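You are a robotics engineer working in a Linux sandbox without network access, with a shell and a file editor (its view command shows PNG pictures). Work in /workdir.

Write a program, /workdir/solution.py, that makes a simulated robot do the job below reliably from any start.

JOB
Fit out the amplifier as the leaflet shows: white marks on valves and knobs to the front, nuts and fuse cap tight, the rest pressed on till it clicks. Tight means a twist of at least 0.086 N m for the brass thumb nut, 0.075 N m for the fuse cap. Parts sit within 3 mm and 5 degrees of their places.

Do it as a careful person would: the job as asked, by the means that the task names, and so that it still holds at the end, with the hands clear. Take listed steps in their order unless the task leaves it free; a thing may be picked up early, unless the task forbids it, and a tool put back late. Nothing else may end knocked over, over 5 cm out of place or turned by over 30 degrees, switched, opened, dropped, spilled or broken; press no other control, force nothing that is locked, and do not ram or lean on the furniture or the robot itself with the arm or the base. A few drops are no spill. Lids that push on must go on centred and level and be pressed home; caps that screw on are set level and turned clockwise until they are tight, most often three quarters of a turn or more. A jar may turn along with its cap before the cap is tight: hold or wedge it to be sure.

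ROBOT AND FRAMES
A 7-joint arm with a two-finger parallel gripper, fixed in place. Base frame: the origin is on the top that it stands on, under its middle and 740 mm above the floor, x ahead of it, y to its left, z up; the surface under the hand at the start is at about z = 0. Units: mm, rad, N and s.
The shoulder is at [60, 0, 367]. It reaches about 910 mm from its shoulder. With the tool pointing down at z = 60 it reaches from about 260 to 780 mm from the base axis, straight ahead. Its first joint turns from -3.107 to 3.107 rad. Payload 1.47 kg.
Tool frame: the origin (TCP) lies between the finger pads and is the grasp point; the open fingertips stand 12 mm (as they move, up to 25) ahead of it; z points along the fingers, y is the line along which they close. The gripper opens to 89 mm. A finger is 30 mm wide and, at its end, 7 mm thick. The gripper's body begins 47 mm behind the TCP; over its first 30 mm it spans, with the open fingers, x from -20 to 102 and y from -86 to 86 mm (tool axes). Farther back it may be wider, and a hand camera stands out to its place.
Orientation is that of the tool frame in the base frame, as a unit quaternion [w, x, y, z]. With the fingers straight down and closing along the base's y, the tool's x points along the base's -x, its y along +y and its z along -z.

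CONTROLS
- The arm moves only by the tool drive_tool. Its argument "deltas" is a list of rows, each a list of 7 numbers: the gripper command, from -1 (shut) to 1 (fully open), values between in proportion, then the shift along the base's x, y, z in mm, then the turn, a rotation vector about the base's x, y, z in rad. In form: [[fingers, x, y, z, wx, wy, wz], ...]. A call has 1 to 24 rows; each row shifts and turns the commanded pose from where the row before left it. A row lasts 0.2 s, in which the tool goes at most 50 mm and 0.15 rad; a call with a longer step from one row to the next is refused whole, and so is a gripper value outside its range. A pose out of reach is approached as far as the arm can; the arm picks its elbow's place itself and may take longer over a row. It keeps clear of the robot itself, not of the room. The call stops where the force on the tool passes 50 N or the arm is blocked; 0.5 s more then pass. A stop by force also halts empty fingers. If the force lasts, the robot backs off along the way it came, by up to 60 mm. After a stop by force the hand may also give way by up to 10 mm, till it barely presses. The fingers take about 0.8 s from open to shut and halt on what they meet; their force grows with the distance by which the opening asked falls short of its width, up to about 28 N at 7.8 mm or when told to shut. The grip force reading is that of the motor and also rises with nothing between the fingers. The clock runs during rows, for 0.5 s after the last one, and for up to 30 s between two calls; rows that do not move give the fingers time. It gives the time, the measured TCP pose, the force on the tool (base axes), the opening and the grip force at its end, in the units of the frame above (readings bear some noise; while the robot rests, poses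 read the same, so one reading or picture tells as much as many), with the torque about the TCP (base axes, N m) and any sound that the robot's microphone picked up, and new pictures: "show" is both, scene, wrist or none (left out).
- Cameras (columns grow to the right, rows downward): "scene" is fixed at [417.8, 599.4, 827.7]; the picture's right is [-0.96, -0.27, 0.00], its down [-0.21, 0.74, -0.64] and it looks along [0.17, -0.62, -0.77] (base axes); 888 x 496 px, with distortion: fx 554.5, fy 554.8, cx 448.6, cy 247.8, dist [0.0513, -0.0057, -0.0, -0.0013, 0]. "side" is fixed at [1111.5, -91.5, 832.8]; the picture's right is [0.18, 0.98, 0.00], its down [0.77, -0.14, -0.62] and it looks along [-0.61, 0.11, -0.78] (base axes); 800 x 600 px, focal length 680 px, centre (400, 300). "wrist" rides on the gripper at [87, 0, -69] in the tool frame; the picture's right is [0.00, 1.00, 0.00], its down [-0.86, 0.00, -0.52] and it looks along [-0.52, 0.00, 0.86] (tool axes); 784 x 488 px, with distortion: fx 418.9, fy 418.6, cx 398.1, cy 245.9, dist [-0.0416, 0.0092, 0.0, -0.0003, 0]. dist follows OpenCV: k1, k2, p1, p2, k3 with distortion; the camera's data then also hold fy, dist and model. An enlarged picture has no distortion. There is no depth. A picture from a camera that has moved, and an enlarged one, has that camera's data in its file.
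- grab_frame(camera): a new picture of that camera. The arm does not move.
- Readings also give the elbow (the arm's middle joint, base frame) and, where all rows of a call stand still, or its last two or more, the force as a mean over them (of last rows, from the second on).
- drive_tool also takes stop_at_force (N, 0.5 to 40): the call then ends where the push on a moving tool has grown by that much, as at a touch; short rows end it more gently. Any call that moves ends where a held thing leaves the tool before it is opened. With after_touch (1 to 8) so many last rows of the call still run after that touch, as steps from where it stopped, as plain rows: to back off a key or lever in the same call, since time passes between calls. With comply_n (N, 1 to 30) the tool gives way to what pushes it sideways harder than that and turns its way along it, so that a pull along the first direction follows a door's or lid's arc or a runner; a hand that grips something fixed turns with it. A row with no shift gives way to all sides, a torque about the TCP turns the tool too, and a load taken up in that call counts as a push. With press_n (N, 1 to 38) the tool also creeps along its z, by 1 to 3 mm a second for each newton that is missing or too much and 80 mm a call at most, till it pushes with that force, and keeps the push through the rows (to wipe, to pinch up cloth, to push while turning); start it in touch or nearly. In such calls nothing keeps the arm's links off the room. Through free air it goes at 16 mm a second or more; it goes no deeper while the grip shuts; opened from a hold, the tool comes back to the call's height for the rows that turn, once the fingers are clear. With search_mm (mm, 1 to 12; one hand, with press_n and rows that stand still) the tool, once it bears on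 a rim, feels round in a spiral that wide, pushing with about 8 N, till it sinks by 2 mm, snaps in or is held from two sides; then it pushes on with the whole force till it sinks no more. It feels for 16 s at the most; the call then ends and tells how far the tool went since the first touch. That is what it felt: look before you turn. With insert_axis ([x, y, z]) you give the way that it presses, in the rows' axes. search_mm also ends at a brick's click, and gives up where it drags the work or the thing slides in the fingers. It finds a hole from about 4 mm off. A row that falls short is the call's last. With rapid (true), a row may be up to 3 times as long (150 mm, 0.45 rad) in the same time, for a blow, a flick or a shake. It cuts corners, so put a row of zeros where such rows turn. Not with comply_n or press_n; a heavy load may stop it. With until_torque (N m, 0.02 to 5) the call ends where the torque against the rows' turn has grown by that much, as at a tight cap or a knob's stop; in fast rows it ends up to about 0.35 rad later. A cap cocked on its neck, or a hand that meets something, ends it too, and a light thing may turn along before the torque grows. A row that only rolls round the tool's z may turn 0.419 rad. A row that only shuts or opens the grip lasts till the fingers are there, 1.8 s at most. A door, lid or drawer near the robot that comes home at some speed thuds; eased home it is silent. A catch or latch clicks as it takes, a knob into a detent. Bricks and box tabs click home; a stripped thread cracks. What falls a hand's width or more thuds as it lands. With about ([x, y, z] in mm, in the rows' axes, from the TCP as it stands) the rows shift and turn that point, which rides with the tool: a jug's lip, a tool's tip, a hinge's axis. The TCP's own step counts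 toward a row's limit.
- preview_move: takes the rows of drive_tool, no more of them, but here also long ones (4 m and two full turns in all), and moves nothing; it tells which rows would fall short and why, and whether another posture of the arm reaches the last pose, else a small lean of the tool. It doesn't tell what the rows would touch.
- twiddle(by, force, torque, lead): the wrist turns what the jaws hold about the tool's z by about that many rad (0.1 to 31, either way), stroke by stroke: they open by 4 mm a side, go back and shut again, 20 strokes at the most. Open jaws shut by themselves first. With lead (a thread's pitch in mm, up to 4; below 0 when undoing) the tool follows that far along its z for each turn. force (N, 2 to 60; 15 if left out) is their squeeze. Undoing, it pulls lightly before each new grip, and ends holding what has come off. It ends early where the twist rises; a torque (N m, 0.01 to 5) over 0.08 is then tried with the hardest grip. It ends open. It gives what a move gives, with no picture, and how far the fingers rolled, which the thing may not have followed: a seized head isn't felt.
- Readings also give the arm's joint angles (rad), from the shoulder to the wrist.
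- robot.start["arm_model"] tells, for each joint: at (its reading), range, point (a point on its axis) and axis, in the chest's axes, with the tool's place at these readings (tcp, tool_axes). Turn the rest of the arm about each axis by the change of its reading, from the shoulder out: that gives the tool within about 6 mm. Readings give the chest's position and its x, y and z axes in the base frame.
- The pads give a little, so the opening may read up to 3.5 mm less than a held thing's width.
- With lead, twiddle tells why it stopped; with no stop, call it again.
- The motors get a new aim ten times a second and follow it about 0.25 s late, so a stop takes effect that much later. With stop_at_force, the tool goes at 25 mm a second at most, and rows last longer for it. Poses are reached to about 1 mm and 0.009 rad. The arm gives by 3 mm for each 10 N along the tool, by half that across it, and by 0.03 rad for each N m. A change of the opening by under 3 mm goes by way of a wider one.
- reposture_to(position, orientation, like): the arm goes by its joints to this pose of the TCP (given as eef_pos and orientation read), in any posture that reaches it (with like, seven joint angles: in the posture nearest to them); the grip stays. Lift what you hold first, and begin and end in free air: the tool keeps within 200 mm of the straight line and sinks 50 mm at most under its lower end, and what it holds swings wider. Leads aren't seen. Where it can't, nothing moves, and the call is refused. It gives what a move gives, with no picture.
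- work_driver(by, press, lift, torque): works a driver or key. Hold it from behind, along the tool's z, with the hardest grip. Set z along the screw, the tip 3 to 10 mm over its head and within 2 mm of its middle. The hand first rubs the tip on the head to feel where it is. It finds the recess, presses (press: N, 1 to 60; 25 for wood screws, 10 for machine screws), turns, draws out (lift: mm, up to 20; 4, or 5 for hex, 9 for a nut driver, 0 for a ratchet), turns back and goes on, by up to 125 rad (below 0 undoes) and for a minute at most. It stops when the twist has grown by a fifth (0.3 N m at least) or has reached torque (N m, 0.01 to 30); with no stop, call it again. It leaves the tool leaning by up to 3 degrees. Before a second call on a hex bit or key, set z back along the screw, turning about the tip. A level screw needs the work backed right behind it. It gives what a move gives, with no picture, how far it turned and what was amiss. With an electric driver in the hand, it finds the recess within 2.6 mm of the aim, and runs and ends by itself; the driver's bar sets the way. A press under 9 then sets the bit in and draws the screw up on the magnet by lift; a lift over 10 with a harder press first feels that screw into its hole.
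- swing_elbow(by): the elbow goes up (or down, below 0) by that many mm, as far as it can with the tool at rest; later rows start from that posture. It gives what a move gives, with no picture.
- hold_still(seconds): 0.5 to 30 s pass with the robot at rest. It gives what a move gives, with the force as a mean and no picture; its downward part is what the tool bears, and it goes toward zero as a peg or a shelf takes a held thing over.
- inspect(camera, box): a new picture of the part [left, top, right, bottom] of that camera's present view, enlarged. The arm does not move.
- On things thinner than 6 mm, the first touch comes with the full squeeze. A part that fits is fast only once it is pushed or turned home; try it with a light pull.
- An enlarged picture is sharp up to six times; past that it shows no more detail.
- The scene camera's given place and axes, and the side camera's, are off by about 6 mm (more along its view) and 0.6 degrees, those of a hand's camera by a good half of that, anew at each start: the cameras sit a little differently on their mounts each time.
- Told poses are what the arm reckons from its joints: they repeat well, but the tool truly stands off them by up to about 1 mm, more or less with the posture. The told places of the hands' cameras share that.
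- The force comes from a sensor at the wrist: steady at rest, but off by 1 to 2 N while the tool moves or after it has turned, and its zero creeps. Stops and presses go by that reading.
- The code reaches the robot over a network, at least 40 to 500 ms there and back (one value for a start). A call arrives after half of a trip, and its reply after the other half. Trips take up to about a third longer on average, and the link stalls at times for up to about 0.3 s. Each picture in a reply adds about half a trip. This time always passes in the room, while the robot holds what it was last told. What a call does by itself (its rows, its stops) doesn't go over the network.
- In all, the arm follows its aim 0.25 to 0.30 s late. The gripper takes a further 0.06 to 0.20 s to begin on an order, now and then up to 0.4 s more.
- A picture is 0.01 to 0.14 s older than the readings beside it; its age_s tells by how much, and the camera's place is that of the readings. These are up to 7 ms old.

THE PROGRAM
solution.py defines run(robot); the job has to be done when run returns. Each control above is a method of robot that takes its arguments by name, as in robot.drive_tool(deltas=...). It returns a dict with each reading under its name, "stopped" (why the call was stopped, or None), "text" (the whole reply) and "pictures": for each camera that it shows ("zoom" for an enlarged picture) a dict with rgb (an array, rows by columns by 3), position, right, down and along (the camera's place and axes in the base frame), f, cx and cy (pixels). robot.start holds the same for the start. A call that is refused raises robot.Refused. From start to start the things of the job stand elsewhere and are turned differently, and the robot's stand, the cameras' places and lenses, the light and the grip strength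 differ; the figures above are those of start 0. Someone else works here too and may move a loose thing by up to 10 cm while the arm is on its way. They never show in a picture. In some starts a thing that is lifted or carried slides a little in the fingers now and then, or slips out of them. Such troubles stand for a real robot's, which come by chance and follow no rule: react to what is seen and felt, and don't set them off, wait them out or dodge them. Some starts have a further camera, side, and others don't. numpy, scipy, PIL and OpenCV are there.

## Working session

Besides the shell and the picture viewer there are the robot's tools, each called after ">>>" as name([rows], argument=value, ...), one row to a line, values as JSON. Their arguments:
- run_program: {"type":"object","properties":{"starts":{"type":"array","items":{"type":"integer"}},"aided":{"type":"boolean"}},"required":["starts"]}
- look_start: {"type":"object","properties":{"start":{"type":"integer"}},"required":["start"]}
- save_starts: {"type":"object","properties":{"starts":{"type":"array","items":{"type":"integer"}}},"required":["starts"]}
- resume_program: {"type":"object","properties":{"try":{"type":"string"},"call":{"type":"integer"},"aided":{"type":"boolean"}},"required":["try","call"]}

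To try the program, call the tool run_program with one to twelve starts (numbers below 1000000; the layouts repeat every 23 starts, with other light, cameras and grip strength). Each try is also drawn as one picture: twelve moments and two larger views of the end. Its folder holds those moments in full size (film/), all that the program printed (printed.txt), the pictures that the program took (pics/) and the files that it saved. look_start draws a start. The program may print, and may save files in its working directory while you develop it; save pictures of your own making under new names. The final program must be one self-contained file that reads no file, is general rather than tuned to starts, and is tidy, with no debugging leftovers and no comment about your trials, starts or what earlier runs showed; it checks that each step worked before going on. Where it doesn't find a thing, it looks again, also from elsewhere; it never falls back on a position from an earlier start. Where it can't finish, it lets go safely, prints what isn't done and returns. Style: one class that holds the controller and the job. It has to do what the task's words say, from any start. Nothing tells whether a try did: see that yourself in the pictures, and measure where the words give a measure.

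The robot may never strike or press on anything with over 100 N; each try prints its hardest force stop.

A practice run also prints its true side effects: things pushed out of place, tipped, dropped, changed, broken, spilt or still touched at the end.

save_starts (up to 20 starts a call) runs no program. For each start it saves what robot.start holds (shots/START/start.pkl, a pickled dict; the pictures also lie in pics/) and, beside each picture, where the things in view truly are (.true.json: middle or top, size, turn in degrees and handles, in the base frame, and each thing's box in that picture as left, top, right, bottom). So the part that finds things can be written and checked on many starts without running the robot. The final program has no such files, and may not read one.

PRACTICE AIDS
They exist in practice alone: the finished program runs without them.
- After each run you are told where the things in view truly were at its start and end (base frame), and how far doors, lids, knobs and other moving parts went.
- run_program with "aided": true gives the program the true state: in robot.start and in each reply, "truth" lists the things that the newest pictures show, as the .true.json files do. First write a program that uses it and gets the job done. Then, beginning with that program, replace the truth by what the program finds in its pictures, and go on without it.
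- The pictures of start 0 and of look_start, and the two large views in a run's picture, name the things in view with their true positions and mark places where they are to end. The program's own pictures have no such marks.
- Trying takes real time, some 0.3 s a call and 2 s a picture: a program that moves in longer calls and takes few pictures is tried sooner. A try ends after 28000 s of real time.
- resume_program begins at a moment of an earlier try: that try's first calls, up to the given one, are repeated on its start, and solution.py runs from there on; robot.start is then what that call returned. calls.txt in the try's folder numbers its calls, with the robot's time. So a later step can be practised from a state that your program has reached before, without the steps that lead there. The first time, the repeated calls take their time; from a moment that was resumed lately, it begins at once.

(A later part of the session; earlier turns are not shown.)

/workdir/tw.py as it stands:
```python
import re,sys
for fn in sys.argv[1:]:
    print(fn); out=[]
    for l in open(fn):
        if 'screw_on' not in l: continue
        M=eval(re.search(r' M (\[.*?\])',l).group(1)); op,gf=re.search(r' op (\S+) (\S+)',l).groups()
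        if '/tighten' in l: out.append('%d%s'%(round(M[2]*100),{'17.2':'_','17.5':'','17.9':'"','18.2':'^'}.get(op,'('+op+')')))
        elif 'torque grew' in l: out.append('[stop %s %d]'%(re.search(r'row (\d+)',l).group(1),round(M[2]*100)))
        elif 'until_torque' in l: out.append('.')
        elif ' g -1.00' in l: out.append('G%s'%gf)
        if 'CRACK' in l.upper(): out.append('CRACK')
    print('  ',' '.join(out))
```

View /workdir/start0/pics/000_side.png

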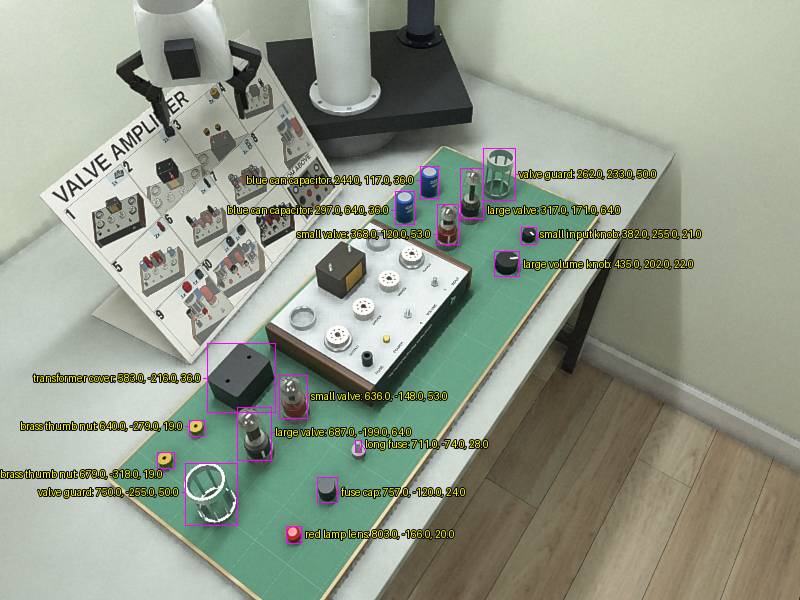

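```bash
cd /workdir && python tw.py runs/019_start{7,8,10,11,12}/trace.txt | cut -c1-1500; grep -n "screw_on" runs/019_start11/trace.txt | sed -n 1,60p | cut -c1-260
```

```text
runs/019_start7/trace.txt
   . . . . . . . [stop 13 -5] G27.6 -4(17.6) 2(17.3) 6(17.3) 8(17.3) 6(17.3) 12(17.3) 13(17.3) . . . . . . . [stop 12 -2] G28.6 5(17.3) 5(17.3) 5(17.3) 10(17.3) 6(17.3) 12(17.3) 11(17.3) 12(17.3) 14(17.3) 17(17.3) . . . . . . . . . . . . [stop 4 -5] G27.8 6(21.6) 10(21.6) 9(21.1) 11(21.1) 9(21.1) 15(21.1) 31(21.1)
runs/019_start8/trace.txt
   . . . . . . . [stop 12 -4] G27.9 5(17.3) 3(17.3) 6(17.3) 7(17.3) 7(17.3) 8(17.3) 9(17.3) 14(17.3) 14(17.3) . . . . . . . [stop 11 -1] G27.6 4(18.0) 5(18.0) 5(18.0) 2 -2 2(17.3) 5(17.3) 4(17.3) 8(17.3) 8(17.3) 9(17.3) 11(17.3) 17(17.3) . . . . . . . . . . . . [stop 4 2] G27.6 8(21.1) 10(21.1) 11(21.1) 10(21.1) 9(21.1) 10(21.1) 11(21.6) 31(21.6)
runs/019_start10/trace.txt
   [stop 4 2] [stop 6 3] [stop 4 1] [stop 6 3] [stop 4 2] [stop 5 2] [stop 5 3] [stop 5 1] . [stop 3 1] [stop 4 3] [stop 4 1] [stop 6 4] [stop 6 4] [stop 5 5] . [stop 5 5] G24.7 2(18.0) 2(18.0) 1(18.0) 2(18.0) 2(18.0) 2(18.0) 0(18.0) 3(18.0) 1(18.0) 1(18.0) 2(18.0) 2(18.0) 4(18.0) 3(18.0) 2(18.0) 3(18.0) 4(18.0) 4(18.0) 4(18.0) 4(18.0) 4(18.0) 5(18.0) 5(18.0) [stop 5 5] G25.3 1(18.0) 1(18.0) 1(18.0) 2(18.0) 1(18.0) 3(18.0) 1(18.0) 3(18.0) 1(18.0) 3(18.0) 3(18.0) 3(18.0) 4(18.0) 3(18.0) 3(18.0) 2(18.0) 3(18.0) 3(18.0) 4(18.0) 4(18.0) 4(18.0) 4(18.0) 5(18.0) [stop 4 1] G24.7 -1(17.6) 1(17.6) 0(17.6) 1(17.6) -1(17.6) 1(17.6) -1(17.6) 1(17.6) -1(17.6) 1(17.6) 1(17.6) 1(17.6) 2(17.6) 2(17.6) 1(17.6) 2(17.6) 3(17.6) 2_ 1_ 3_ 2_ 2_ 1_ [stop 5 1] G24.7 2(18.0) 5(18.0) 4(18.0) 3(18.0) 5(18.0) 6(18.0) 7(18.0) 8(18.0) 13(18.0) 15(18.0) 12(18.0) 19(18.0) [stop 4 2] [stop 4 3] [stop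 6 4] [stop 3 1] [stop 7 2] [stop 3 2] [stop 4 2] [stop 6 2] [stop 3 0] [stop 4 2] [stop 4 1] [stop 5 2] [stop 5 1] [stop 5 2] [stop 7 4] [stop 4 2] [stop 4 1] [stop 5 2] [stop 8 3] [stop 5 3] G25.7 -1(18.0) 1(18.0) 1(18.0) 1(18.0) 1(18.0) 2(18.0) 3(18.0) 1(18.0) 2(18.0) 1(18.0) 1(18.0) 2(18.0) 3(18.0) 3(18.0) 4(18.0) 4(18.0) 3(18.0) 1(18.0) 4(18.0) 4(18.0) 3(18.0) 3(18.0) 3(18.0) [stop 4 1] G24.8 2(18.0) 1(18.0) 1(18.0) 1(18.0) 1(18.0) 2(18.0) 1(18.0) 2(18.0) 2(18.0) 1(18.0) 2(18.0) 3(18.0) 2(18.0) 3(18.0) 2(18.0) 3(18.0) 3(18.0) 4(18.0) 2(18.0) 4(18.0) 3(18.0) 3(18.0) 3(18.0) [stop 6 3] G24.6 -1(18.0) 2(18.0)
runs/019_start11/trace.txt
   [stop 4 4] [stop 5 4] [stop 8 3] [stop 4 2] [stop 7 4] [stop 5 2] [stop 4 3] . [stop 5 3] [stop 8 4] [stop 4 4] [stop 4 2] [stop 6 3] [stop 4 2] [stop 6 2] G24.6 1(18.0) 1(18.0) 1(18.0) 1(18.0) 2(18.0) 2(18.0) 2(18.0) 1(18.0) 2(18.0) 2(18.0) 3(18.0) 1(18.0) 4(18.0) 2(18.0) 4(18.0) 4(18.0) 4(18.0) 3(18.0) 3(18.0) 3(18.0) 3(18.0) 4(18.0) 4(18.0) [stop 4 2] G24.8 1(18.0) 2(18.0) 0(18.0) 2(18.0) 2(18.0) 2(18.0) 3(18.0) 0(18.0) 2(18.0) 2(18.0) 3(18.0) 2(18.0) 3(18.0) 4(18.0) 4(18.0) 2(18.0) 4(18.0) 3(18.0) 4(18.0) 4(18.0) 3(18.0) 4(18.0) 3(18.0) [stop 5 2] G24.9 2(18.0) 1(18.0) 0(18.0) 2(18.0) 0(18.0) 1(18.0) 2(18.0) 1(18.0) 1(18.0) 2(18.0) 2(18.0) 2(18.0) 2(18.0) 2(18.0) 3(18.0) 3(18.0) 3(18.0) 3(18.0) 4(18.0) 3(18.0) 4(18.0) 2(18.0) 4(18.0) [stop 5 2] G24.3 -1(17.1) -1(17.1) 2(17.1) -1(17.1) 1(17.1) 2(17.1) 0(17.1) -1(17.1) 0(17.1) 3(17.1) 0(17.1) 1(17.1) 2(17.1) 1(17.1) 1(17.1) 3(17.1) 2(17.1) 1(17.1) 3(17.1) 4(17.1) 3(17.1) 2(17.1) 2(17.1) [stop 4 5] G25.4 1(17.1) 0(17.1) -1(17.1) -1(17.1) 1(17.1) 0(17.1) 2(17.1) 1(17.1) 4(17.1) 3(17.1) 2(17.1) 3(17.1) 2(17.1) 3(17.1) 2(17.1) 4(17.1) 4(17.1) 4(17.1) 4(17.1) 5(17.1) 5(17.1) 5(17.1) 4(17.1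) [stop 10 3] G25.4 2(18.0) 2(18.0) 2(18.0) 2(18.0) 2(18.0) 2(18.0) 3(18.0) 2(18.0) 2(18.0) 3(18.0) 3(18.0) 3(18.0) 3(18.0) 4(18.0) 3(18.0) 2(18.0) 4(18.0) 4(18.0) 4(18.0) 5(18.0) 4(18.0) 3(18.0) 4(18.0) [stop 4 1] G24.9 2(18.0) 3(18.0) 3(18.0) 4(18.0) 3(18.0) 5(18.0) 4(18.0) 10(18.0) 3(17.7) 5(17.7) 3(17.1) 7(17.1) 7(17.1) 14(17.1) 11(17.1)
runs/019_start12/trace.txt
   [stop 5 5] [stop 4 6] [stop 4 7] [stop 3 3] [stop 4 5] [stop 5 8] [stop 3 5] [stop 3 3] [stop 4 5] [stop 3 3] [stop 5 7] [stop 4 7] [stop 3 5] [stop 3 5] [stop 3 2] [stop 5 8] [stop 4 7] [stop 3 3] [stop 2 3] [stop 3 5] [stop 3 5] [stop 3 6] [stop 3 5] [stop 4 5] [stop 3 2] [stop 4 6] [stop 3 3] [stop 4 7] [stop 4 7] [stop 4 7] G21.0 0(17.7) 1(17.7) 1(17.7) 1(17.7) 1(17.7) 2(17.7) 1(17.7) 4(17.7) 3(17.7) 4(17.7) 3(17.7) 4(17.7) 5(17.7) 4(17.7) 5(17.7) 4(17.7) 7(17.7) 6(17.7) 5(17.7) 6(17.7) 6(17.7) 7(17.7) 8(17.7) G20.6 0(18.1) 0(18.1) 2(18.1) 1(18.1) 3(18.1) 2(18.1) 2(18.1) 4(18.1) 3(18.1) 5(18.1) 3(18.1) 2(18.1) 5(18.1) 6(18.1) 7(18.1) 6(18.1) 7(18.1) 7(18.1) 6(18.1) 7(18.1) 7(18.1) 8(18.1) 8(18.1) G20.9 1(18.1) 0(18.1) 2(18.1) 2(18.1) 2(18.1) 3(18.1) 2(18.1) 3(18.1) 3(18.1) 5(18.1) 3(18.1) 6(18.1) 5(18.1) 5(18.1) 5(18.1) 6(18.1) 6(18.1) 6(18.1) 7(18.1) 8(18.1) 8(18.1) 8(18.1) 8(18.1) G20.8 2(17.7) 2(17.7) 3(17.7) 1(17.7) 2(17.7) 3(17.7) 3(17.7) 4(17.7) 3(17.7) 5(17.7) 4(17.7) 6(17.7) 5(17.7) 5(17.7) 6(17.7) 7(17.7) 5(17.7) 4(17.7) 6(17.3) 6(17.3) 7(17.3) 6(17.3) 7(17.3) G21.2 2(17.3) 0(17.3) 0(17.3) 4(17.3) 4(17.3) 2(17.3) 3(17.3) 4(17.3) 3(17.3) 5(17.3) 3(17.3) 5(17.3) 5(17.3) 6(17.3) 7(17.3) 6(17.3) 6(17.3) 8(17.3) 6(17.3) 8(17.3) 6(17.3) 8(17.3) 9(17.3) G21.1 1(17.7) 2(17.7) 3(17.7) 2(17.7) 2(17.7) 2(17.7) 3(17.7) 6(17.7) 6(17.7) 5(17.7) 4(17.7) 7(17.7) 7(17.7) 5(17.7) 6(17.7) 6(17.7) 7(17.7) 7(17.7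) 7(17.7) 6(17.7) 8(17.7) 7(17.7) 9(17.7) G21.3 0(18.1) 2(18.1) 3(18.
54:79 screw_on t 128.8 n 1 g -0.48 [0. 0. 0. 0. 0. 0.] {} p [472.1, -73.8, 145.6] F [-0.2, -0.2, -0.1] M [0.03, -0.03, 0.0] op 23.7 0.1 el [163.0, -37.0, 644.1] drive_tool q7 -2.525 []
55:80 screw_on t 129.8 n 1 g -0.48 [0.   0.   0.   0.   0.   0.06] {} p [472.1, -73.8, 145.7] F [0.3, 0.1, 0.3] M [0.0, 0.03, 0.0] op 23.7 0.0 el [163.0, -37.0, 644.1] drive_tool q7 -2.574 []
56:81 screw_on t 130.7 n 1 g -0.48 [ 0.55 -0.55 -1.84 -0.04 -0.05  0.  ] {} p [472.5, -73.7, 143.5] F [-0.3, -0.1, 0.1] M [0.01, -0.04, 0.0] op 23.7 0.0 el [158.0, -32.9, 646.0] drive_tool q7 -2.536 []
57:82 screw_on/align t 131.7 n 1 g -0.48 [ 0.08 -0.33  0.18 -0.    0.   -0.  ] {} p [472.4, -75.0, 144.7] F [-0.2, 0.2, 0.3] M [-0.01, -0.04, -0.01] op 23.7 0.5 el [157.0, -33.0, 647.1] drive_tool q7 -2.531 []
58:83 screw_on/align t 132.8 n 1 g -0.48 [ 0.13  0.32 -0.42 -0.    0.    0.  ] {} p [472.6, -74.8, 143.2] F [0.1, -0.1, 0.4] M [0.01, 0.0, 0.0] op 23.7 0.1 el [159.1, -34.0, 646.0] drive_tool q7 -2.538 []
59:84 screw_on/align t 133.8 n 1 g -0.48 [ 0.03  0.22  0.33 -0.   -0.   -0.  ] {} p [472.8, -74.0, 144.1] F [-0.1, -0.1, 0.0] M [0.02, -0.01, 0.0] op 23.7 0.0 el [159.0, -32.7, 646.0] drive_tool q7 -2.513 []
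60:85 screw_on t 135.2 n 1 g -0.68 [0. 0. 0. 0. 0. 0.] {} p [472.6, -74.3, 144.0] F [-0.3, -0.1, 0.3] M [0.0, -0.03, 0.0] op 18.3 9.0 el [159.0, -32.7, 646.0] drive_tool q7 -2.513 []
61:86 screw_on t 137.0 n 14 g -0.68 [ 0.   0.   0.   0.   0.  -5.2] {'until_torque': 0.05, 'press_n': 3} p [473.1, -73.6, 144.0] F [-0.1, 0.8, -1.2] M [-0.11, -0.01, 0.04] op 18.3 9.8 el [159.9, -25.0, 645.9] drive_tool q7 -1.326 ['stopped in row 4: the torque
62:87 screw_on t 138.4 n 1 g -0.48 [0. 0. 0. 0. 0. 0.] {} p [473.1, -73.6, 143.9] F [-0.1, 0.8, -1.5] M [-0.15, -0.03, 0.03] op 23.7 0.1 el [159.9, -25.0, 645.9] drive_tool q7 -1.326 []
63:88 screw_on t 140.0 n 4 g -0.48 [0.   0.   0.   0.   0.   1.24] {} p [473.1, -73.6, 144.0] F [-0.2, -0.2, -0.1] M [0.02, -0.03, 0.0] op 23.7 0.0 el [157.9, -33.1, 645.9] drive_tool q7 -2.532 []
64:89 screw_on t 141.0 n 1 g -0.48 [-0.45 -0.75 -0.3  -0.   -0.   -0.  ] {} p [472.8, -74.7, 144.1] F [-0.2, 0.2, 0.2] M [-0.03, -0.03, 0.0] op 23.7 0.0 el [157.9, -33.1, 645.9] drive_tool q7 -2.536 []
65:90 screw_on t 142.2 n 1 g -0.68 [0. 0. 0. 0. 0. 0.] {} p [472.8, -74.7, 144.1] F [-0.3, 0.1, 0.3] M [-0.03, -0.05, 0.0] op 14.7 0.3 el [157.9, -33.1, 645.9] drive_tool q7 -2.536 []
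66:91 screw_on t 144.2 n 14 g -0.68 [ 0.   0.   0.   0.   0.  -5.2] {'until_torque': 0.05, 'press_n': 3} p [472.3, -74.6, 137.9] F [-0.1, 1.0, -1.2] M [-0.17, -0.01, 0.04] op 14.4 0.2 el [164.0, -24.0, 645.2] drive_tool q7 -1.011 ['stopped in row 5: the torque
67:92 screw_on t 145.4 n 1 g -0.48 [0. 0. 0. 0. 0. 0.] {} p [472.3, -74.5, 137.9] F [0.0, 0.9, -1.2] M [-0.16, 0.01, 0.04] op 23.7 0.0 el [164.0, -24.0, 645.2] drive_tool q7 -1.011 []
68:93 screw_on t 146.9 n 4 g -0.48 [0.   0.   0.   0.   0.   1.57] {} p [472.4, -74.0, 138.2] F [-0.1, 0.1, 0.1] M [-0.01, -0.01, 0.01] op 23.7 0.0 el [162.1, -35.1, 644.1] drive_tool q7 -2.529 []
69:94 screw_on t 147.9 n 1 g -0.48 [ 0.25 -0.35  5.3   0.   -0.   -0.01] {} p [471.8, -75.1, 143.4] F [-0.1, 0.0, 0.1] M [-0.01, -0.01, 0.0] op 23.7 0.0 el [158.0, -33.0, 645.8] drive_tool q7 -2.527 []
70:95 screw_on/align t 148.9 n 1 g -0.48 [ 0.43  0.37  0.05  0.   -0.    0.  ] {} p [473.1, -74.4, 143.6] F [-0.2, -0.1, 0.3] M [0.01, -0.03, -0.01] op 23.7 0.1 el [158.8, -33.1, 645.9] drive_tool q7 -2.524 []
71:96 screw_on/align t 149.9 n 1 g -0.48 [-0.22  0.02 -0.05 -0.   -0.    0.  ] {} p [473.0, -74.4, 143.5] F [-0.1, -0.1, 0.2] M [0.0, -0.02, 0.0] op 23.7 0.0 el [158.8, -33.1, 645.9] drive_tool q7 -2.532 []
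72:97 screw_on t 151.0 n 1 g -0.68 [0. 0. 0. 0. 0. 0.] {} p [473.0, -74.4, 143.5] F [0.1, -0.1, 0.4] M [0.01, 0.02, 0.0] op 14.4 0.0 el [158.8, -33.1, 645.9] drive_tool q7 -2.532 []
100:144 screw_on t 245.4 n 21 g -1.00 [ 0.    0.    0.    0.    0.   -5.14] {'press_n': 3, 'until_torque': 0.05} p [472.9, -73.8, 143.0] F [0.3, 1.2, -1.1] M [-0.18, -0.02, 0.03] op 17.7 24.7 el [158.0, -35.9, 646.2] drive_tool q7 -0.827 ['stopped in row 8: th
101:145 screw_on t 246.8 n 1 g -0.46 [0. 0. 0. 0. 0. 0.] {} p [472.9, -73.8, 142.9] F [0.4, 1.0, -1.8] M [-0.17, 0.05, 0.03] op 23.7 0.2 el [158.0, -35.9, 646.2] drive_tool q7 -0.826 []
102:146 screw_on t 248.6 n 5 g -0.46 [0.   0.   0.   0.   0.   1.68] {} p [472.9, -74.2, 143.2] F [-0.1, -0.1, 0.1] M [0.01, -0.01, 0.0] op 23.7 0.1 el [154.8, -49.9, 644.9] drive_tool q7 -2.464 []
103:147 screw_on t 249.5 n 1 g -0.46 [-0.25 -0.15 -0.58 -0.01  0.01 -0.  ] {} p [472.8, -73.9, 141.9] F [-0.4, 0.1, 0.1] M [-0.02, -0.06, 0.0] op 23.7 0.0 el [157.0, -49.9, 643.9] drive_tool q7 -2.443 []
104:148 screw_on/align t 250.5 n 1 g -0.46 [-0.07 -0.23  0.36  0.   -0.    0.  ] {} p [472.7, -74.0, 142.0] F [-0.3, 0.1, 0.1] M [-0.02, -0.05, 0.0] op 23.7 0.0 el [157.0, -49.9, 643.9] drive_tool q7 -2.443 []
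105:149 screw_on t 251.7 n 1 g -0.66 [0. 0. 0. 0. 0. 0.] {} p [472.8, -74.2, 143.2] F [-1.0, -1.0, 0.2] M [-0.03, 0.0, -0.01] op 18.0 7.2 el [156.0, -49.9, 644.0] drive_tool q7 -2.445 []
106:150 screw_on t 253.3 n 14 g -0.66 [ 0.   0.   0.   0.   0.  -5.2] {'until_torque': 0.05, 'press_n': 3} p [472.6, -74.4, 142.5] F [0.0, 0.8, -0.8] M [-0.14, -0.01, 0.02] op 18.0 6.9 el [159.0, -40.0, 645.0] drive_tool q7 -1.534 ['stopped in row 4: the torqu
107:151 screw_on t 254.5 n 1 g -0.46 [0. 0. 0. 0. 0. 0.] {} p [472.5, -74.4, 142.4] F [0.1, 0.8, -1.1] M [-0.13, 0.01, 0.03] op 23.7 0.2 el [159.1, -41.1, 645.3] drive_tool q7 -1.534 []
108:152 screw_on t 255.9 n 3 g -0.46 [0.   0.   0.   0.   0.   0.96] {} p [472.7, -74.8, 142.7] F [-0.2, -0.4, -0.1] M [0.06, -0.04, 0.0] op 23.7 0.0 el [157.0, -47.9, 644.0] drive_tool q7 -2.457 []
109:153 screw_on t 256.9 n 1 g -0.46 [-0.05  0.45 -0.2   0.   -0.   -0.  ] {} p [472.8, -73.6, 142.3] F [0.1, -0.1, 0.2] M [0.01, 0.01, 0.0] op 23.7 0.0 el [157.0, -47.9, 644.0] drive_tool q7 -2.442 []
110:154 screw_on/align t 257.9 n 1 g -0.46 [-0.07 -0.38  0.1   0.   -0.    0.  ] {} p [472.7, -75.1, 142.7] F [-0.1, 0.0, -0.3] M [0.0, -0.02, 0.0] op 23.7 0.1 el [157.0, -47.9, 644.0] drive_tool q7 -2.47 []
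111:155 screw_on/align t 258.9 n 1 g -0.46 [-0.02  0.37 -0.1  -0.   -0.   -0.  ] {} p [472.7, -75.0, 142.7] F [-0.3, -0.1, -0.3] M [0.01, -0.05, 0.0] op 23.7 0.0 el [157.0, -47.9, 644.0] drive_tool q7 -2.47 []
112:156 screw_on/align t 259.8 n 1 g -0.46 [-0.02  0.32 -0.1  -0.   -0.   -0.  ] {} p [473.1, -73.8, 142.7] F [0.0, 0.0, -0.5] M [0.0, 0.0, 0.0] op 23.7 0.0 el [157.0, -47.9, 644.0] drive_tool q7 -2.45 []
113:157 screw_on/align t 260.9 n 1 g -0.46 [-0.22 -0.28 -0.1   0.   -0.   -0.  ] {} p [473.1, -73.8, 142.6] F [0.0, 0.1, -0.4] M [-0.02, 0.0, 0.0] op 23.7 0.2 el [157.0, -47.9, 644.0] drive_tool q7 -2.45 []
114:158 screw_on/align t 261.8 n 1 g -0.46 [-0.22 -0.28 -0.05  0.   -0.   -0.  ] {} p [471.5, -74.6, 142.4] F [-0.1, 0.1, -0.1] M [-0.01, -0.02, 0.0] op 23.7 0.0 el [155.0, -46.9, 644.9] drive_tool q7 -2.47 []
115:159 screw_on t 263.0 n 1 g -0.66 [0. 0. 0. 0. 0. 0.] {} p [472.0, -74.2, 142.5] F [1.6, 1.6, 0.0] M [0.02, -0.04, 0.01] op 17.1 5.9 el [155.0, -46.9, 644.9] drive_tool q7 -2.47 []
116:160 screw_on t 265.8 n 14 g -0.66 [ 0.   0.   0.   0.   0.  -5.2] {'until_torque': 0.05} p [472.6, -74.2, 142.1] F [0.7, 1.6, -1.0] M [-0.12, 0.02, 0.04] op 17.1 6.0 el [160.1, -30.2, 646.0] drive_tool q7 -0.447 ['stopped in row 7: the torque grew by the a
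117:161 screw_on t 267.0 n 1 g -0.46 [0. 0. 0. 0. 0. 0.] {} p [472.5, -74.3, 142.1] F [0.0, 0.6, -1.4] M [-0.13, 0.0, 0.05] op 24.0 0.0 el [160.1, -30.2, 646.0] drive_tool q7 -0.447 []
118:162 screw_on t 269.0 n 6 g -0.46 [0.   0.   0.   0.   0.   2.09] {} p [472.6, -73.9, 142.1] F [-0.2, -0.1, -0.2] M [0.02, -0.02, 0.0] op 24.0 0.1 el [157.0, -44.0, 645.0] drive_tool q7 -2.485 []
119:163 screw_on t 270.0 n 1 g -0.46 [ 0.05 -0.45  0.13 -0.    0.   -0.  ] {} p [471.9, -74.9, 142.0] F [-0.2, -0.1, 0.1] M [0.02, -0.02, 0.0] op 24.0 0.1 el [157.0, -44.0, 645.0] drive_tool q7 -2.468 []
120:164 screw_on/align t 271.0 n 1 g -0.46 [0.38 0.27 0.12 0.   0.   0.  ] {} p [473.0, -74.1, 142.3] F [-0.4, 0.0, -0.3] M [0.01, -0.04, 0.0] op 24.0 0.0 el [158.2, -45.0, 644.1] drive_tool q7 -2.466 []
121:165 screw_on/align t 272.0 n 1 g -0.46 [-0.17 -0.13 -0.03  0.   -0.    0.  ] {} p [472.8, -74.2, 142.4] F [-0.1, 0.0, 0.0] M [0.01, -0.01, 0.0] op 24.0 0.0 el [158.2, -45.0, 644.1] drive_tool q7 -2.468 []
122:166 screw_on t 273.4 n 1 g -0.66 [0. 0. 0. 0. 0. 0.] {} p [472.5, -74.4, 142.2] F [-0.7, -0.5, -0.2] M [-0.04, 0.0, -0.01] op 18.0 6.7 el [157.2, -44.8, 644.9] drive_tool q7 -2.48 []
123:167 screw_on t 275.5 n 14 g -0.66 [ 0.   0.   0.   0.   0.  -5.2] {'until_torque': 0.05} p [472.5, -74.1, 142.0] F [0.3, 0.8, -1.4] M [-0.08, 0.03, 0.02] op 17.1 5.8 el [160.1, -32.0, 645.9] drive_tool q7 -1.105 ['stopped in row 5: the torque grew by the a
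124:168 screw_on t 276.7 n 1 g -0.46 [0. 0. 0. 0. 0. 0.] {} p [472.5, -74.1, 141.9] F [0.1, 0.6, -1.4] M [-0.11, 0.01, 0.03] op 24.0 0.0 el [160.1, -32.0, 645.9] drive_tool q7 -1.103 []
125:169 screw_on t 278.3 n 4 g -0.46 [0.   0.   0.   0.   0.   1.42] {} p [472.6, -73.6, 142.1] F [-0.2, 0.0, 0.2] M [-0.02, -0.03, 0.0] op 24.0 0.1 el [157.1, -43.0, 645.1] drive_tool q7 -2.491 []
126:170 screw_on t 279.3 n 1 g -0.46 [ 0.05 -0.75 -0.05 -0.    0.   -0.01] {} p [472.2, -74.8, 141.9] F [0.0, 0.2, 0.2] M [-0.03, 0.0, 0.0] op 24.0 0.0 el [157.1, -43.0, 645.1] drive_tool q7 -2.489 []
127:171 screw_on/align t 280.3 n 1 g -0.46 [ 0.23  0.22  0.08 -0.    0.   -0.  ] {} p [472.4, -74.9, 142.1] F [0.3, -0.1, 0.1] M [0.01, 0.05, 0.0] op 24.0 0.0 el [158.2, -43.0, 645.0] drive_tool q7 -2.482 []
128:172 screw_on/align t 281.2 n 1 g -0.46 [ 0.13  0.27 -0.02 -0.   -0.    0.  ] {} p [472.6, -74.9, 142.1] F [0.1, 0.1, 0.1] M [-0.01, 0.02, 0.0] op 24.0 0.0 el [158.2, -43.0, 645.0] drive_tool q7 -2.482 []
129:173 screw_on/align t 282.3 n 1 g -0.46 [ 0.03  0.27 -0.02 -0.   -0.    0.  ] {} p [472.8, -73.8, 142.3] F [0.1, -0.3, 0.3] M [0.05, 0.02, 0.0] op 24.0 0.1 el [158.0, -42.0, 645.1] drive_tool q7 -2.47 []
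130:174 screw_on/align t 283.3 n 1 g -0.46 [-0.07 -0.28 -0.12  0.    0.   -0.  ] {} p [472.7, -74.5, 142.3] F [-0.2, 0.3, 0.2] M [-0.04, -0.04, 0.0] op 24.0 0.1 el [158.1, -43.1, 645.0] drive_tool q7 -2.492 []
131:175 screw_on t 284.4 n 1 g -0.66 [0. 0. 0. 0. 0. 0.] {} p [472.9, -74.5, 142.2] F [0.2, 0.7, 0.1] M [0.0, -0.05, -0.01] op 17.7 5.9 el [158.1, -43.1, 645.0] drive_tool q7 -2.491 []
132:176 screw_on t 286.7 n 14 g -0.66 [ 0.   0.   0.   0.   0.  -5.2] {'until_torque': 0.05} p [472.3, -74.6, 141.9] F [0.5, -0.3, -0.7] M [-0.13, 0.11, 0.03] op 17.1 4.7 el [160.0, -31.8, 646.0] drive_tool q7 -1.29 ['stopped in row 4: the torque grew by the a
133:177 screw_on t 287.9 n 1 g -0.46 [0. 0. 0. 0. 0. 0.] {} p [472.3, -74.5, 141.8] F [0.6, 0.6, -0.9] M [-0.11, 0.09, 0.04] op 24.0 0.1 el [160.0, -31.8, 646.0] drive_tool q7 -1.29 []
134:178 screw_on t 289.4 n 4 g -0.46 [0.   0.   0.   0.   0.   1.23] {} p [472.4, -74.1, 142.0] F [0.2, -0.2, 0.3] M [0.03, 0.04, 0.0] op 24.0 0.1 el [157.0, -40.8, 645.0] drive_tool q7 -2.491 []
135:179 screw_on t 290.4 n 1 g -0.46 [ 0.25 -0.25 -0.11  0.    0.01 -0.  ] {} p [472.3, -75.2, 142.1] F [0.3, -0.2, 0.3] M [0.02, 0.05, 0.01] op 24.0 0.2 el [158.1, -41.9, 645.1] drive_tool q7 -2.494 []
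136:180 screw_on/align t 291.4 n 1 g -0.46 [ 0.18  0.42 -0.1  -0.   -0.   -0.  ] {} p [472.7, -74.2, 141.9] F [0.1, 0.0, 0.3] M [0.0, 0.01, 0.0] op 24.0 0.1 el [159.0, -41.9, 644.8] drive_tool q7 -2.484 []
137:181 screw_on t 292.8 n 1 g -0.66 [0. 0. 0. 0. 0. 0.] {} p [472.7, -74.3, 141.8] F [0.0, -0.1, 0.4] M [-0.02, 0.02, 0.01] op 17.1 4.6 el [159.0, -41.9, 644.8] drive_tool q7 -2.484 []
138:182 screw_on t 298.4 n 14 g -0.66 [ 0.   0.   0.   0.   0.  -5.2] {'until_torque': 0.05} p [472.5, -74.3, 141.4] F [0.9, -0.6, 0.3] M [0.1, -0.01, -0.01] op 17.1 5.5 el [165.9, -4.0, 645.1] drive_tool q7 2.532 []
139:183 screw_on t 300.3 n 1 g -0.46 [0. 0. 0. 0. 0. 0.] {} p [472.9, -74.3, 141.8] F [-0.1, -0.3, 0.9] M [0.04, 0.02, 0.0] op 24.0 0.1 el [165.9, -4.0, 645.1] drive_tool q7 2.532 []
140:184 screw_on t 304.1 n 14 g -0.46 [0.  0.  0.  0.  0.  5.2] {} p [472.8, -74.6, 141.9] F [0.3, -0.2, -0.3] M [0.04, 0.04, 0.0] op 24.0 0.0 el [158.0, -41.9, 645.0] drive_tool q7 -2.485 []
```

```bash
cd /workdir && tail -qn1 runs/01[89]_start*/log.txt runs/020*/log.txt; grep -n "##" runs/020_start10/log.txt | cut -c1-500 | head; grep -h -A3 "== fuse \[" runs/019*/log.txt | grep hold | cut -c1-200 | head -8
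```

```text
real 962 wall 23 fitted 7
real 821 wall 101 fitted 7
real 919 wall 45 fitted 7
real 904 wall 98 fitted 2
real 805 wall 29 fitted 7
real 793 wall 31 fitted 2
real 875 wall 21 fitted 7
real 977 wall 72 fitted 6
real 1681 wall 21 fitted 16
real 1052 wall 30 fitted 2
real 2636 wall 44 fitted 14
real 898 wall 31 fitted 13
real 1129 wall 40 fitted 16
real 1078 wall 44 fitted 13
real 1371 wall 21 fitted 16
real 1212 wall 53 fitted 16
real 1279 wall 46 fitted 16
real 1119 wall 46 fitted 16
   LANDED [168.76 -80.17 -39.62] tilt 0 yaw 119.0 1 from drop 16
      # 400 t 565.2 out of reach, approached as far as the arm can: row 1
   LANDED [202.83 -75.15 -38.3 ] tilt 90 yaw 130.0 1 from drop 31
      # 406 t 596.5 out of reach, approached as far as the arm can: row 1
27:      ## , 605.8] | joints allow a turn about the tool's z of: [2.967, -3.665] | the forearm leant on something, up to 85 N | chest position: [0.1, 0.0, 367.1] | chest axes: [[1.0, 0.0, 0.0], [0.0, 1.0, 0.0], [0.0, 0.0, 1.0]] | hardest press of base, trunk or arm so far: 84 N | stops so far: 1 | stopped in row 4: the arm was blocked (forearm on something outside); the commanded pose is now the measured one
32:      ## , 603.0] | joints allow a turn about the tool's z of: [2.967, -3.665] | the forearm leant on something, up to 80 N | chest position: [0.1, 0.0, 367.1] | chest axes: [[1.0, 0.0, 0.0], [0.0, 1.0, 0.0], [0.0, 0.0, 1.0]] | hardest press of base, trunk or arm so far: 84 N | stops so far: 2 | stopped in row 6: the arm was blocked (forearm on something outside); the commanded pose is now the measured one
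38:      ## 1, 599.0] | joints allow a turn about the tool's z of: [2.967, -3.84] | the forearm leant on something, up to 86 N | chest position: [0.1, 0.0, 367.1] | chest axes: [[1.0, 0.0, 0.0], [0.0, 1.0, 0.0], [0.0, 0.0, 1.0]] | hardest press of base, trunk or arm so far: 86 N | stops so far: 3 | stopped in row 4: the arm was blocked (forearm on something outside); the commanded pose is now the measured one
44:      ##  3.021, -0.314, 0.19, -0.311] | elbow: [98.0, -12.0, 662.3] | joints allow a turn about the tool's z of: [3.491, 0.0] | chest position: [0.1, 0.0, 367.1] | chest axes: [[1.0, 0.0, 0.0], [0.0, 1.0, 0.0], [0.0, 0.0, 1.0]] | hardest press of base, trunk or arm so far: 86 N | stops so far: 4 | stopped in row 3: the arm was blocked (arm near the robot's body); the commanded pose is now the measured one
   hold [ 0.14 -0.26 47.84] tilt [-90.25   0.2    0.33] op 6.4 fit [ 0.    0.92  0.71 19.4 ] true-est [ 0.41  0.46 -1.44] yaw -0.0
   hold [ 0.27 -0.4  47.86] tilt [-90.25   0.01   0.31] op 6.4 fit [ 0.    0.92  0.57 11.05] true-est [ 0.14 -0.01 -0.76] yaw -0.0
   hold [ 0.33  0.05 47.62] tilt [-89.71  -0.31   0.06] op 6.5 fit [0.   0.88 0.81 6.84] true-est [-0.05 -0.37 -1.02] yaw 0.0
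   hold [ 0.08  0.23 47.6 ] tilt [-89.71  -0.23   0.1 ] op 6.5 fit [0.   0.76 0.74 6.26] true-est [ 0.32 -0.45 -1.6 ] yaw 0.3
   hold [ 0.2  -0.25 47.55] tilt [-89.96   0.21   0.32] op 6.4 fit [0.   0.65 0.62 6.72] true-est [ 1.35  1.02 -0.14] yaw -0.1
   hold [ 0.58 -0.4  47.58] tilt [-89.96  -0.12   0.3 ] op 6.4 fit [0.   0.64 0.59 7.39] true-est [0.01 0.43 0.42] yaw -0.1
   hold [ 0.27 -0.09 47.61] tilt [-89.85  -0.02  -0.26] op 6.1 fit [0.   0.83 0.75 5.88] true-est [-0.26 -0.13 -2.01] yaw -0.0
   hold [ 0.2   0.03 47.6 ] tilt [-89.85   0.05  -0.23] op 6.1 fit [0.   0.8  0.74 6.  ] true-est [-0.26 -0.03 -1.4 ] yaw -0.2
```

```bash
cd /workdir && grep -n -B4 -A2 "wally\|blocked" runs/020_start10/trace.txt | cut -c1-330 | head -40; grep -h -E "DROP|LANDED|NOT SEEN|not dropped" runs/020_start*/log.txt | paste - - | cut -c1-170
```

```text
58-89 near/travel t 134.6 n 1 g 0.00 [0 0 0 0 0 0] {'by': 200} p [426.2, 52.2, 264.3] F [0.2, 0.3, 0.1] M [-0.04, 0.01, -0.02] op 88.8 0.0 el [0.8, -73.1, 648.9] swing_elbow q7 0.274 ['out of reach, approached as far as the arm can: row 1']
59-90 near/travel t 137.1 n 9 g 1.00 [ -72.29 -179.15  -14.86    0.01    0.1    -0.55] {} p [353.7, -127.2, 248.9] F [0.3, -0.2, -0.6] M [0.01, 0.03, -0.01] op 88.8 0.1 el [-82.9, -100.9, 608.1] drive_tool q7 0.524 []
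60-91 near/travel t 139.1 n 7 g 1.00 [   0.11    0.13 -128.24   -0.      0.     -0.  ] {} p [354.0, -127.1, 121.0] F [0.0, 0.0, 0.1] M [0.0, -0.02, 0.0] op 88.8 0.1 el [80.0, -54.1, 659.0] drive_tool q7 0.426 []
61-93 near/travel t 140.8 n 5 g 1.00 [  0.     0.   128.36   0.    -0.     0.  ] {} p [354.4, -126.9, 250.1] F [0.4, 0.2, 0.5] M [-0.01, 0.05, -0.01] op 88.8 0.1 el [-83.0, -102.0, 607.0] drive_tool q7 0.536 []
62:94 near/travel t 144.4 n 15 g 1.00 [-4.48  6.32 -0.27  0.    0.    2.1 ] {} p [353.5, -133.5, 249.4] F [0.0, 0.4, -0.1] M [-0.05, -0.02, -0.01] op 88.8 0.1 el [-82.8, -104.2, 605.8] drive_tool q7 0.264 ['the forearm leant on something, up to 85 N', 'stopped in row 4: the arm was blocked (forearm on something outside); the com
63-95 near t 145.2 n 1 g 1.00 [0. 0. 0. 0. 0. 0.] {} p [353.6, -133.5, 249.5] F [0.1, 0.3, 0.0] M [-0.04, 0.0, -0.01] op 88.8 0.2 el [-82.8, -104.2, 605.8] drive_tool q7 0.264 []
64:96 near t 148.0 n 6 g 1.00 [ 0.  0. 60.  0.  0.  0.] {} p [353.1, -135.7, 290.3] F [0.2, 0.0, 0.1] M [0.0, 0.01, 0.0] op 88.8 0.0 el [-95.1, -94.9, 603.0] drive_tool q7 0.222 ['the forearm leant on something, up to 80 N', 'stopped in row 6: the arm was blocked (forearm on something outside); the commanded pose is now the meas
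65-97  t 149.1 n 1 g 1.00 [0. 0. 0. 0. 0. 0.] {} p [353.2, -135.7, 290.3] F [0.2, 0.1, 0.2] M [-0.02, 0.02, 0.0] op 88.8 0.1 el [-95.1, -94.9, 603.0] drive_tool q7 0.222 []
66:98  t 151.5 n 6 g 1.00 [ 0.  0. 60.  0.  0.  0.] {} p [352.1, -140.3, 309.7] F [0.2, 0.0, -0.1] M [0.01, 0.01, 0.0] op 88.8 0.0 el [-99.2, -96.1, 599.0] drive_tool q7 0.227 ['the forearm leant on something, up to 86 N', 'stopped in row 4: the arm was blocked (forearm on something outside); the commanded pose is now the measur
67-99 take/approach/travel t 152.7 n 1 g 0.00 [0 0 0 0 0 0] {'by': 200} p [352.2, -140.5, 309.8] F [0.2, 0.0, -0.1] M [0.0, 0.01, -0.01] op 88.8 0.0 el [-92.9, -61.9, 615.0] swing_elbow q7 0.126 ['out of reach, approached as far as the arm can: row 1']
68-100 take/approach/travel t 155.4 n 10 g -0.05 [ -55.23  203.53 -211.43   -0.01    0.13    0.97] {} p [296.8, 63.3, 98.4] F [0.1, 0.1, 0.0] M [-0.03, 0.01, 0.0] op 41.6 0.1 el [87.9, -22.8, 662.1] drive_tool q7 -0.269 []
69-102 take t 156.3 n 1 g -0.05 [-0.44  0.69  0.   -0.   -0.    0.  ] {} p [296.3, 64.6, 98.7] F [0.2, 0.0, 0.1] M [-0.01, 0.03, 0.0] op 41.6 0.0 el [87.9, -22.8, 662.1] drive_tool q7 -0.264 []
70:103 take t 157.5 n 9 g -0.05 [  0.07  -0.37 -41.17  -0.    -0.     0.  ] {'stop_at_force': 4} p [296.5, 64.9, 92.3] F [0.0, 0.4, -0.1] M [-0.05, -0.01, 0.0] op 41.6 0.1 el [98.0, -12.0, 662.3] drive_tool q7 -0.311 ["stopped in row 3: the arm was blocked (arm near the robot's body); the commanded pose is now the measured one"]
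71-104  t 158.7 n 1 g 0.16 [0. 0. 0. 0. 0. 0.] {} p [296.5, 64.8, 92.3] F [0.0, 0.6, 0.1] M [-0.08, 0.01, 0.0] op 51.6 0.1 el [98.0, -12.0, 662.3] drive_tool q7 -0.311 []
72-105  t 160.7 n 7 g 0.16 [ 0.  0. 60.  0.  0.  0.] {} p [296.3, 65.0, 152.7] F [0.4, 0.5, -0.1] M [-0.07, 0.07, -0.01] op 51.6 0.0 el [11.0, -92.0, 646.0] drive_tool q7 -0.162 []
   DROP transformer cover at [ 0.21 62.25 70.7 ]	   LANDED [-99.58 163.39 -26.62] tilt 90 yaw -129.0 1 from drop 143
   DROP brass thumb nut at [-96.42  69.79  37.15]	   LANDED [-196.33   77.69  -41.62] tilt 0 yaw 140.0 1 from drop 100
   DROP brass thumb nut at [22.5  61.54 71.29]	   LANDED [-1.15 62.42 52.38] tilt 0 yaw -132.0 1 from drop 24
   DROP capacitor at [25.88 72.97 74.25]	   LANDED [-61.42 174.76 -43.62] tilt 84 yaw 8.0 1 from drop 133
   DROP capacitor at [89.87 62.51 25.37]	   LANDED [78.75 61.83 25.38] tilt 67 yaw 76.0 1 from drop 11
   DROP small valve at [-31.52   0.06  30.53]	   LANDED [-68.93  -4.15  39.38] tilt 25 yaw 142.0 1 from drop 38
   DROP small valve at [76.42 -0.57 29.8 ]	   LANDED [53.39  0.98 31.38] tilt 93 yaw 33.0 1 from drop 24
   DROP valve guard at [-135.01   -0.74   70.18]	   LANDED [-158.03   -2.87   -4.62] tilt 25 yaw -113.0 1 from drop 23
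   DROP valve guard at [135.72  -1.65  69.6 ]	   LANDED [157.35  -8.06  -4.62] tilt 26 yaw 31.0 1 from drop 22
   DROP fuse at [-119.72  -66.95   33.32]	   LANDED [-144.5   -72.85  -45.62] tilt 90 yaw 91.0 1 from drop 25
   DROP fuse cap at [-175.89  -80.61   10.77]	   LANDED [-222.24  -95.59  -36.62] tilt 0 yaw 142.0 1 from drop 49
   DROP lamp lens at [-159.63  -75.34   13.54]	   LANDED [-200.34  -86.37  -40.62] tilt 0 yaw 91.0 1 from drop 44
   DROP large knob at [ -0.1  -54.11  28.9 ]	   LANDED [ 31.56 -63.4   11.38] tilt 0 yaw 142.0 1 from drop 33
   DROP small knob at [147.67 -72.58  34.17]	   LANDED [168.76 -80.17 -39.62] tilt 0 yaw 119.0 1 from drop 16
   DROP transformer cover at [-0.5  62.29 71.23]	   LANDED [-51.22  61.49  41.3 ] tilt 73 yaw 137.0 1 from drop 51
   DROP brass thumb nut at [22.18 61.83 75.05]	   LANDED [ 28.79 183.74 -51.7 ] tilt 53 yaw 171.0 1 from drop 123
   DROP small valve at [-57.65  -0.01  79.45]	   LANDED [-90.17   0.    42.3 ] tilt 0 yaw 134.0 1 from drop 33
   DROP small valve at [76.17 -1.46 30.04]	   LANDED [61.89 34.51 20.3 ] tilt 100 yaw -20.0 1 from drop 38
   DROP large valve at [-188.29   -1.78   48.35]	   LANDED [-247.92  -75.51  -33.7 ] tilt 92 yaw -132.0 1 from drop 94
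   DROP large valve at [118.16   0.61  51.51]	   LANDED [191.3   46.41 -33.7 ] tilt 92 yaw 50.0 1 from drop 87
   DROP valve guard at [-90.9    0.6   98.07]	   LANDED [-90.17   0.    40.3 ] tilt 0 yaw -159.0 1 from drop 3
   DROP valve guard at [231.61  -4.11   7.98]	   LANDED [348.93 -11.01 -25.7 ] tilt 90 yaw -139.0 1 from drop 118
   DROP fuse at [-108.72  -61.95   49.9 ]	   LANDED [-165.19  -72.05  -45.7 ] tilt 90 yaw 38.0 1 from drop 57
   DROP lamp lens at [-158.68  -75.96   34.1 ]	   LANDED [-213.8  -647.59 -791.7 ] tilt 90 yaw 134.0 1 from drop 575
   DROP small knob at [ 70.38 -54.85  29.8 ]	   LANDED [110.59 -65.24  11.3 ] tilt 3 yaw 130.0 1 from drop 42
   DROP transformer cover at [-125.15   74.76   25.67]	   LANDED [-166.81   74.49  -25.3 ] tilt 0 yaw 135.0 1 from drop 42
   DROP brass thumb nut at [-22.27  61.78  71.1 ]	   LANDED [-21.87  62.3   59.7 ] tilt 0 yaw -121.0 1 from drop 1
   DROP brass thumb nut at [22.82 62.21 77.26]	   LANDED [-5.6 64.4 51.7] tilt 180 yaw -124.0 1 from drop 28
   DROP capacitor at [-61.02  64.47  81.77]	   LANDED [-108.04  138.77  -34.3 ] tilt 97 yaw 81.0 1 from drop 88
   DROP capacitor at [89.78 61.66 25.63]	   LANDED [64.39 56.54 23.7 ] tilt 113 yaw 39.0 1 from drop 25
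   DROP small valve at [-30.67   0.37  30.79]	   LANDED [-68.61  -1.28  38.7 ] tilt 25 yaw 145.0 1 from drop 37
   DROP small valve at [99.5  -0.04 30.38]	   LANDED [169.73  41.57 -33.3 ] tilt 93 yaw 119.0 1 from drop 83
   DROP large valve at [119.1   -0.38  29.45]	   LANDED [169.59 -77.23 -33.3 ] tilt 89 yaw 132.0 1 from drop 91
   DROP valve guard at [-157.75   -1.72   69.21]	   LANDED [-164.86  -66.22  -27.3 ] tilt 90 yaw -16.0 1 from drop 64
   DROP valve guard at [147.6   -1.59  30.26]	   LANDED [188.77  -3.   -11.3 ] tilt 0 yaw 135.0 1 from drop 41
   DROP fuse cap at [-96.47 -53.22  84.44]	   LANDED [-230.68 -117.76  -38.3 ] tilt 90 yaw -96.0 1 from drop 149
   DROP small knob at [172.33 -80.78  33.95]	   LANDED [202.83 -75.15 -38.3 ] tilt 90 yaw 130.0 1 from drop 31
   DROP transformer cover at [-0.39 62.04 71.34]	   LANDED [-54.26  51.98  40.57] tilt 73 yaw 130.0 1 from drop 55
   DROP brass thumb nut at [-39.97  67.62  78.96]	   LANDED [-93.87  58.98   8.57] tilt 90 yaw 158.0 1 from drop 54
   DROP small valve at [121.52  -0.77  30.15]	   LANDED [179.78  57.39 -34.43] tilt 93 yaw 146.0 1 from drop 82
   DROP large valve at [-119.16   -0.71   54.26]	   LANDED [-193.53   34.03  -35.43] tilt 92 yaw -153.0 1 from drop 83
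   DROP large valve at [90.11 -0.86 29.75]	   LANDED [ 21.57 -36.26  15.57] tilt 89 yaw 33.0 1 from drop 77
   DROP valve guard at [-146.84   -1.97   54.44]	   LANDED [-174.3   -35.93  -28.43] tilt 90 yaw -104.0 1 from drop 44
   DROP valve guard at [231.97  -3.29  -5.43]	   LANDED [196.24 -45.1  -27.43] tilt 90 yaw 43.0 1 from drop 55
   DROP fuse at [-133.9   -75.2    15.11]	   LANDED [-141.65  -99.51  -47.43] tilt 90 yaw -12.0 1 from drop 25
   DROP fuse cap at [-169.24  -78.33   24.27]	   LANDED [-182.69  -85.45  -38.43] tilt 0 yaw -180.0 1 from drop 15
   DROP lamp lens at [-159.02  -75.17   24.45]	   LANDED [-181.98  -83.32  -18.43] tilt 0 yaw 156.0 1 from drop 25
   DROP large knob at [ -0.61 -53.33  82.69]	   LANDED [ -18.48 -165.73  -40.43] tilt 0 yaw 131.0 1 from drop 114
   DROP small knob at [ 94.75 -60.17  52.8 ]	   LANDED [145.38 -67.83 -41.43] tilt 0 yaw 143.0 1 from drop 50
```

```bash
cd /workdir && cat > t25.py <<'E'
import re,glob,numpy as np
for r in sorted(glob.glob('runs/019*/trace.txt')):
    E=[];W=[]
    for l in open(r):
        m=re.search(r' el (\[.*?\])',l)
        if m: E.append(eval(m.group(1))); W.append(l.split()[1])
    E=np.array(E); idx=[i for i in range(len(E)) if 'find' not in W[i]]
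    out={}
    for i in idx:
        k=W[i].split('/')[0]; out[k]=min(out.get(k,999),E[i,0])
    print(r,{k:v for k,v in out.items() if v<60})
E
python t25.py; grep -h "grasp" runs/019_start7/log.txt | cut -c1-150; grep -n "near the robot" runs/019*/trace.txt | cut -c1-300
```

```text
runs/019_start10/trace.txt {'scan': np.float64(-94.9), 'take': np.float64(30.0), 'hover': np.float64(51.0), 'insert': np.float64(53.9)}
runs/019_start11/trace.txt {'scan': np.float64(-94.9)}
runs/019_start12/trace.txt {'scan': np.float64(-74.0), 'take': np.float64(52.0), 'hover': np.float64(49.9), 'insert': np.float64(54.1), 't': np.float64(-52.0)}
runs/019_start14/trace.txt {'scan': np.float64(-97.0), 'take': np.float64(36.1), 'hover': np.float64(44.0)}
runs/019_start15/trace.txt {'scan': np.float64(-76.1), 'take': np.float64(-26.1), 'hover': np.float64(50.0), 'insert': np.float64(53.9), 't': np.float64(-55.0)}
runs/019_start16/trace.txt {'scan': np.float64(-96.1), 'take': np.float64(20.1), 'hover': np.float64(49.9), 't': np.float64(-53.9)}
runs/019_start17/trace.txt {'scan': np.float64(-90.1), 'take': np.float64(41.1), 'hover': np.float64(44.9)}
runs/019_start7/trace.txt {'scan': np.float64(-72.9), 'take': np.float64(39.0), 'hover': np.float64(41.0), 'insert': np.float64(47.0)}
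runs/019_start8/trace.txt {'scan': np.float64(-50.8), 'take': np.float64(22.0), 'hover': np.float64(50.2), 'insert': np.float64(53.1), 't': np.float64(-54.8)}
runs/019_start9/trace.txt {'scan': np.float64(-85.0), 'take': np.float64(26.0), 'hover': np.float64(52.0)}
   grasp [-200.28   83.18  -50.  ] turn 3.1 yaw 48 lean 0 cost 20
   grasp [-285.21   87.84  -50.  ] turn 0.0 yaw 25 lean 0 cost 14
   grasp [-340.48   88.17  -50.  ] turn 0.0 yaw 45 lean 0 cost 12
   grasp [199.58  87.69 -50.  ] turn 0.0 yaw 45 lean 0 cost 1
   grasp [274.86  87.86 -50.  ] turn 0.0 yaw 75 lean 0 cost 2
   grasp [-190.22   -1.88  -50.  ] turn 35.0 yaw 96 lean 0 cost 6
   grasp [189.59  -1.68 -50.  ] turn -50.0 yaw -5 lean 0 cost 14
   grasp [-261.99   -1.86  -50.  ] turn -20.1 yaw -27 lean 0 cost 10
   grasp [261.92  -1.75 -50.  ] turn 29.2 yaw 126 lean 0 cost 10
   grasp [-345.07   -7.17  -50.  ] turn 0.0 yaw -15 lean 7 cost 23
   grasp [344.47  -7.17 -50.  ] turn 0.0 yaw 45 lean 0 cost 11
   grasp [-190.01 -107.02  -50.  ] turn 0.0 yaw 45 lean 0 cost 4
   grasp [-255.09 -107.53  -50.  ] turn 0.0 yaw 45 lean 0 cost 34
   grasp [-320.27 -107.23  -50.  ] turn 0.0 yaw -5 lean 14 cost 66
   grasp [ 199.67 -106.98  -50.  ] turn 40.1 yaw 85 lean 0 cost 18
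   grasp [ 274.62 -107.02  -50.  ] turn -25.2 yaw 11 lean 0 cost 27
runs/019_start15/trace.txt:233:270 take t 407.6 n 9 g -0.05 [ -0.14  -0.27 -41.03   0.    -0.    -0.  ] {'stop_at_force': 4} p [245.3, 117.1, 83.8] F [0.0, 0.2, 0.2] M [-0.02, 0.0, -0.01] op 41.6 0.0 el [77.2, 31.1, 662.9] drive_tool q7 -1.005 ["stopped in row 5: the arm was blocked (arm near the ro
runs/019_start16/trace.txt:241:278 take t 417.1 n 9 g -0.05 [ -0.21   0.03 -41.45  -0.    -0.    -0.  ] {'stop_at_force': 4} p [244.4, 117.5, 83.7] F [-0.1, 0.0, 0.0] M [0.0, -0.01, 0.0] op 41.6 0.0 el [77.0, 32.0, 662.9] drive_tool q7 -1.028 ["stopped in row 5: the arm was blocked (arm near the rob
runs/019_start8/trace.txt:229:266 take t 444.4 n 9 g -0.05 [ -0.22   0.18 -40.48  -0.    -0.    -0.  ] {'stop_at_force': 4} p [244.1, 117.4, 84.0] F [-0.2, 0.0, -0.1] M [0.0, -0.03, 0.0] op 41.5 0.0 el [76.0, 31.9, 663.1] drive_tool q7 -1.025 ["stopped in row 5: the arm was blocked (arm near the rob
```

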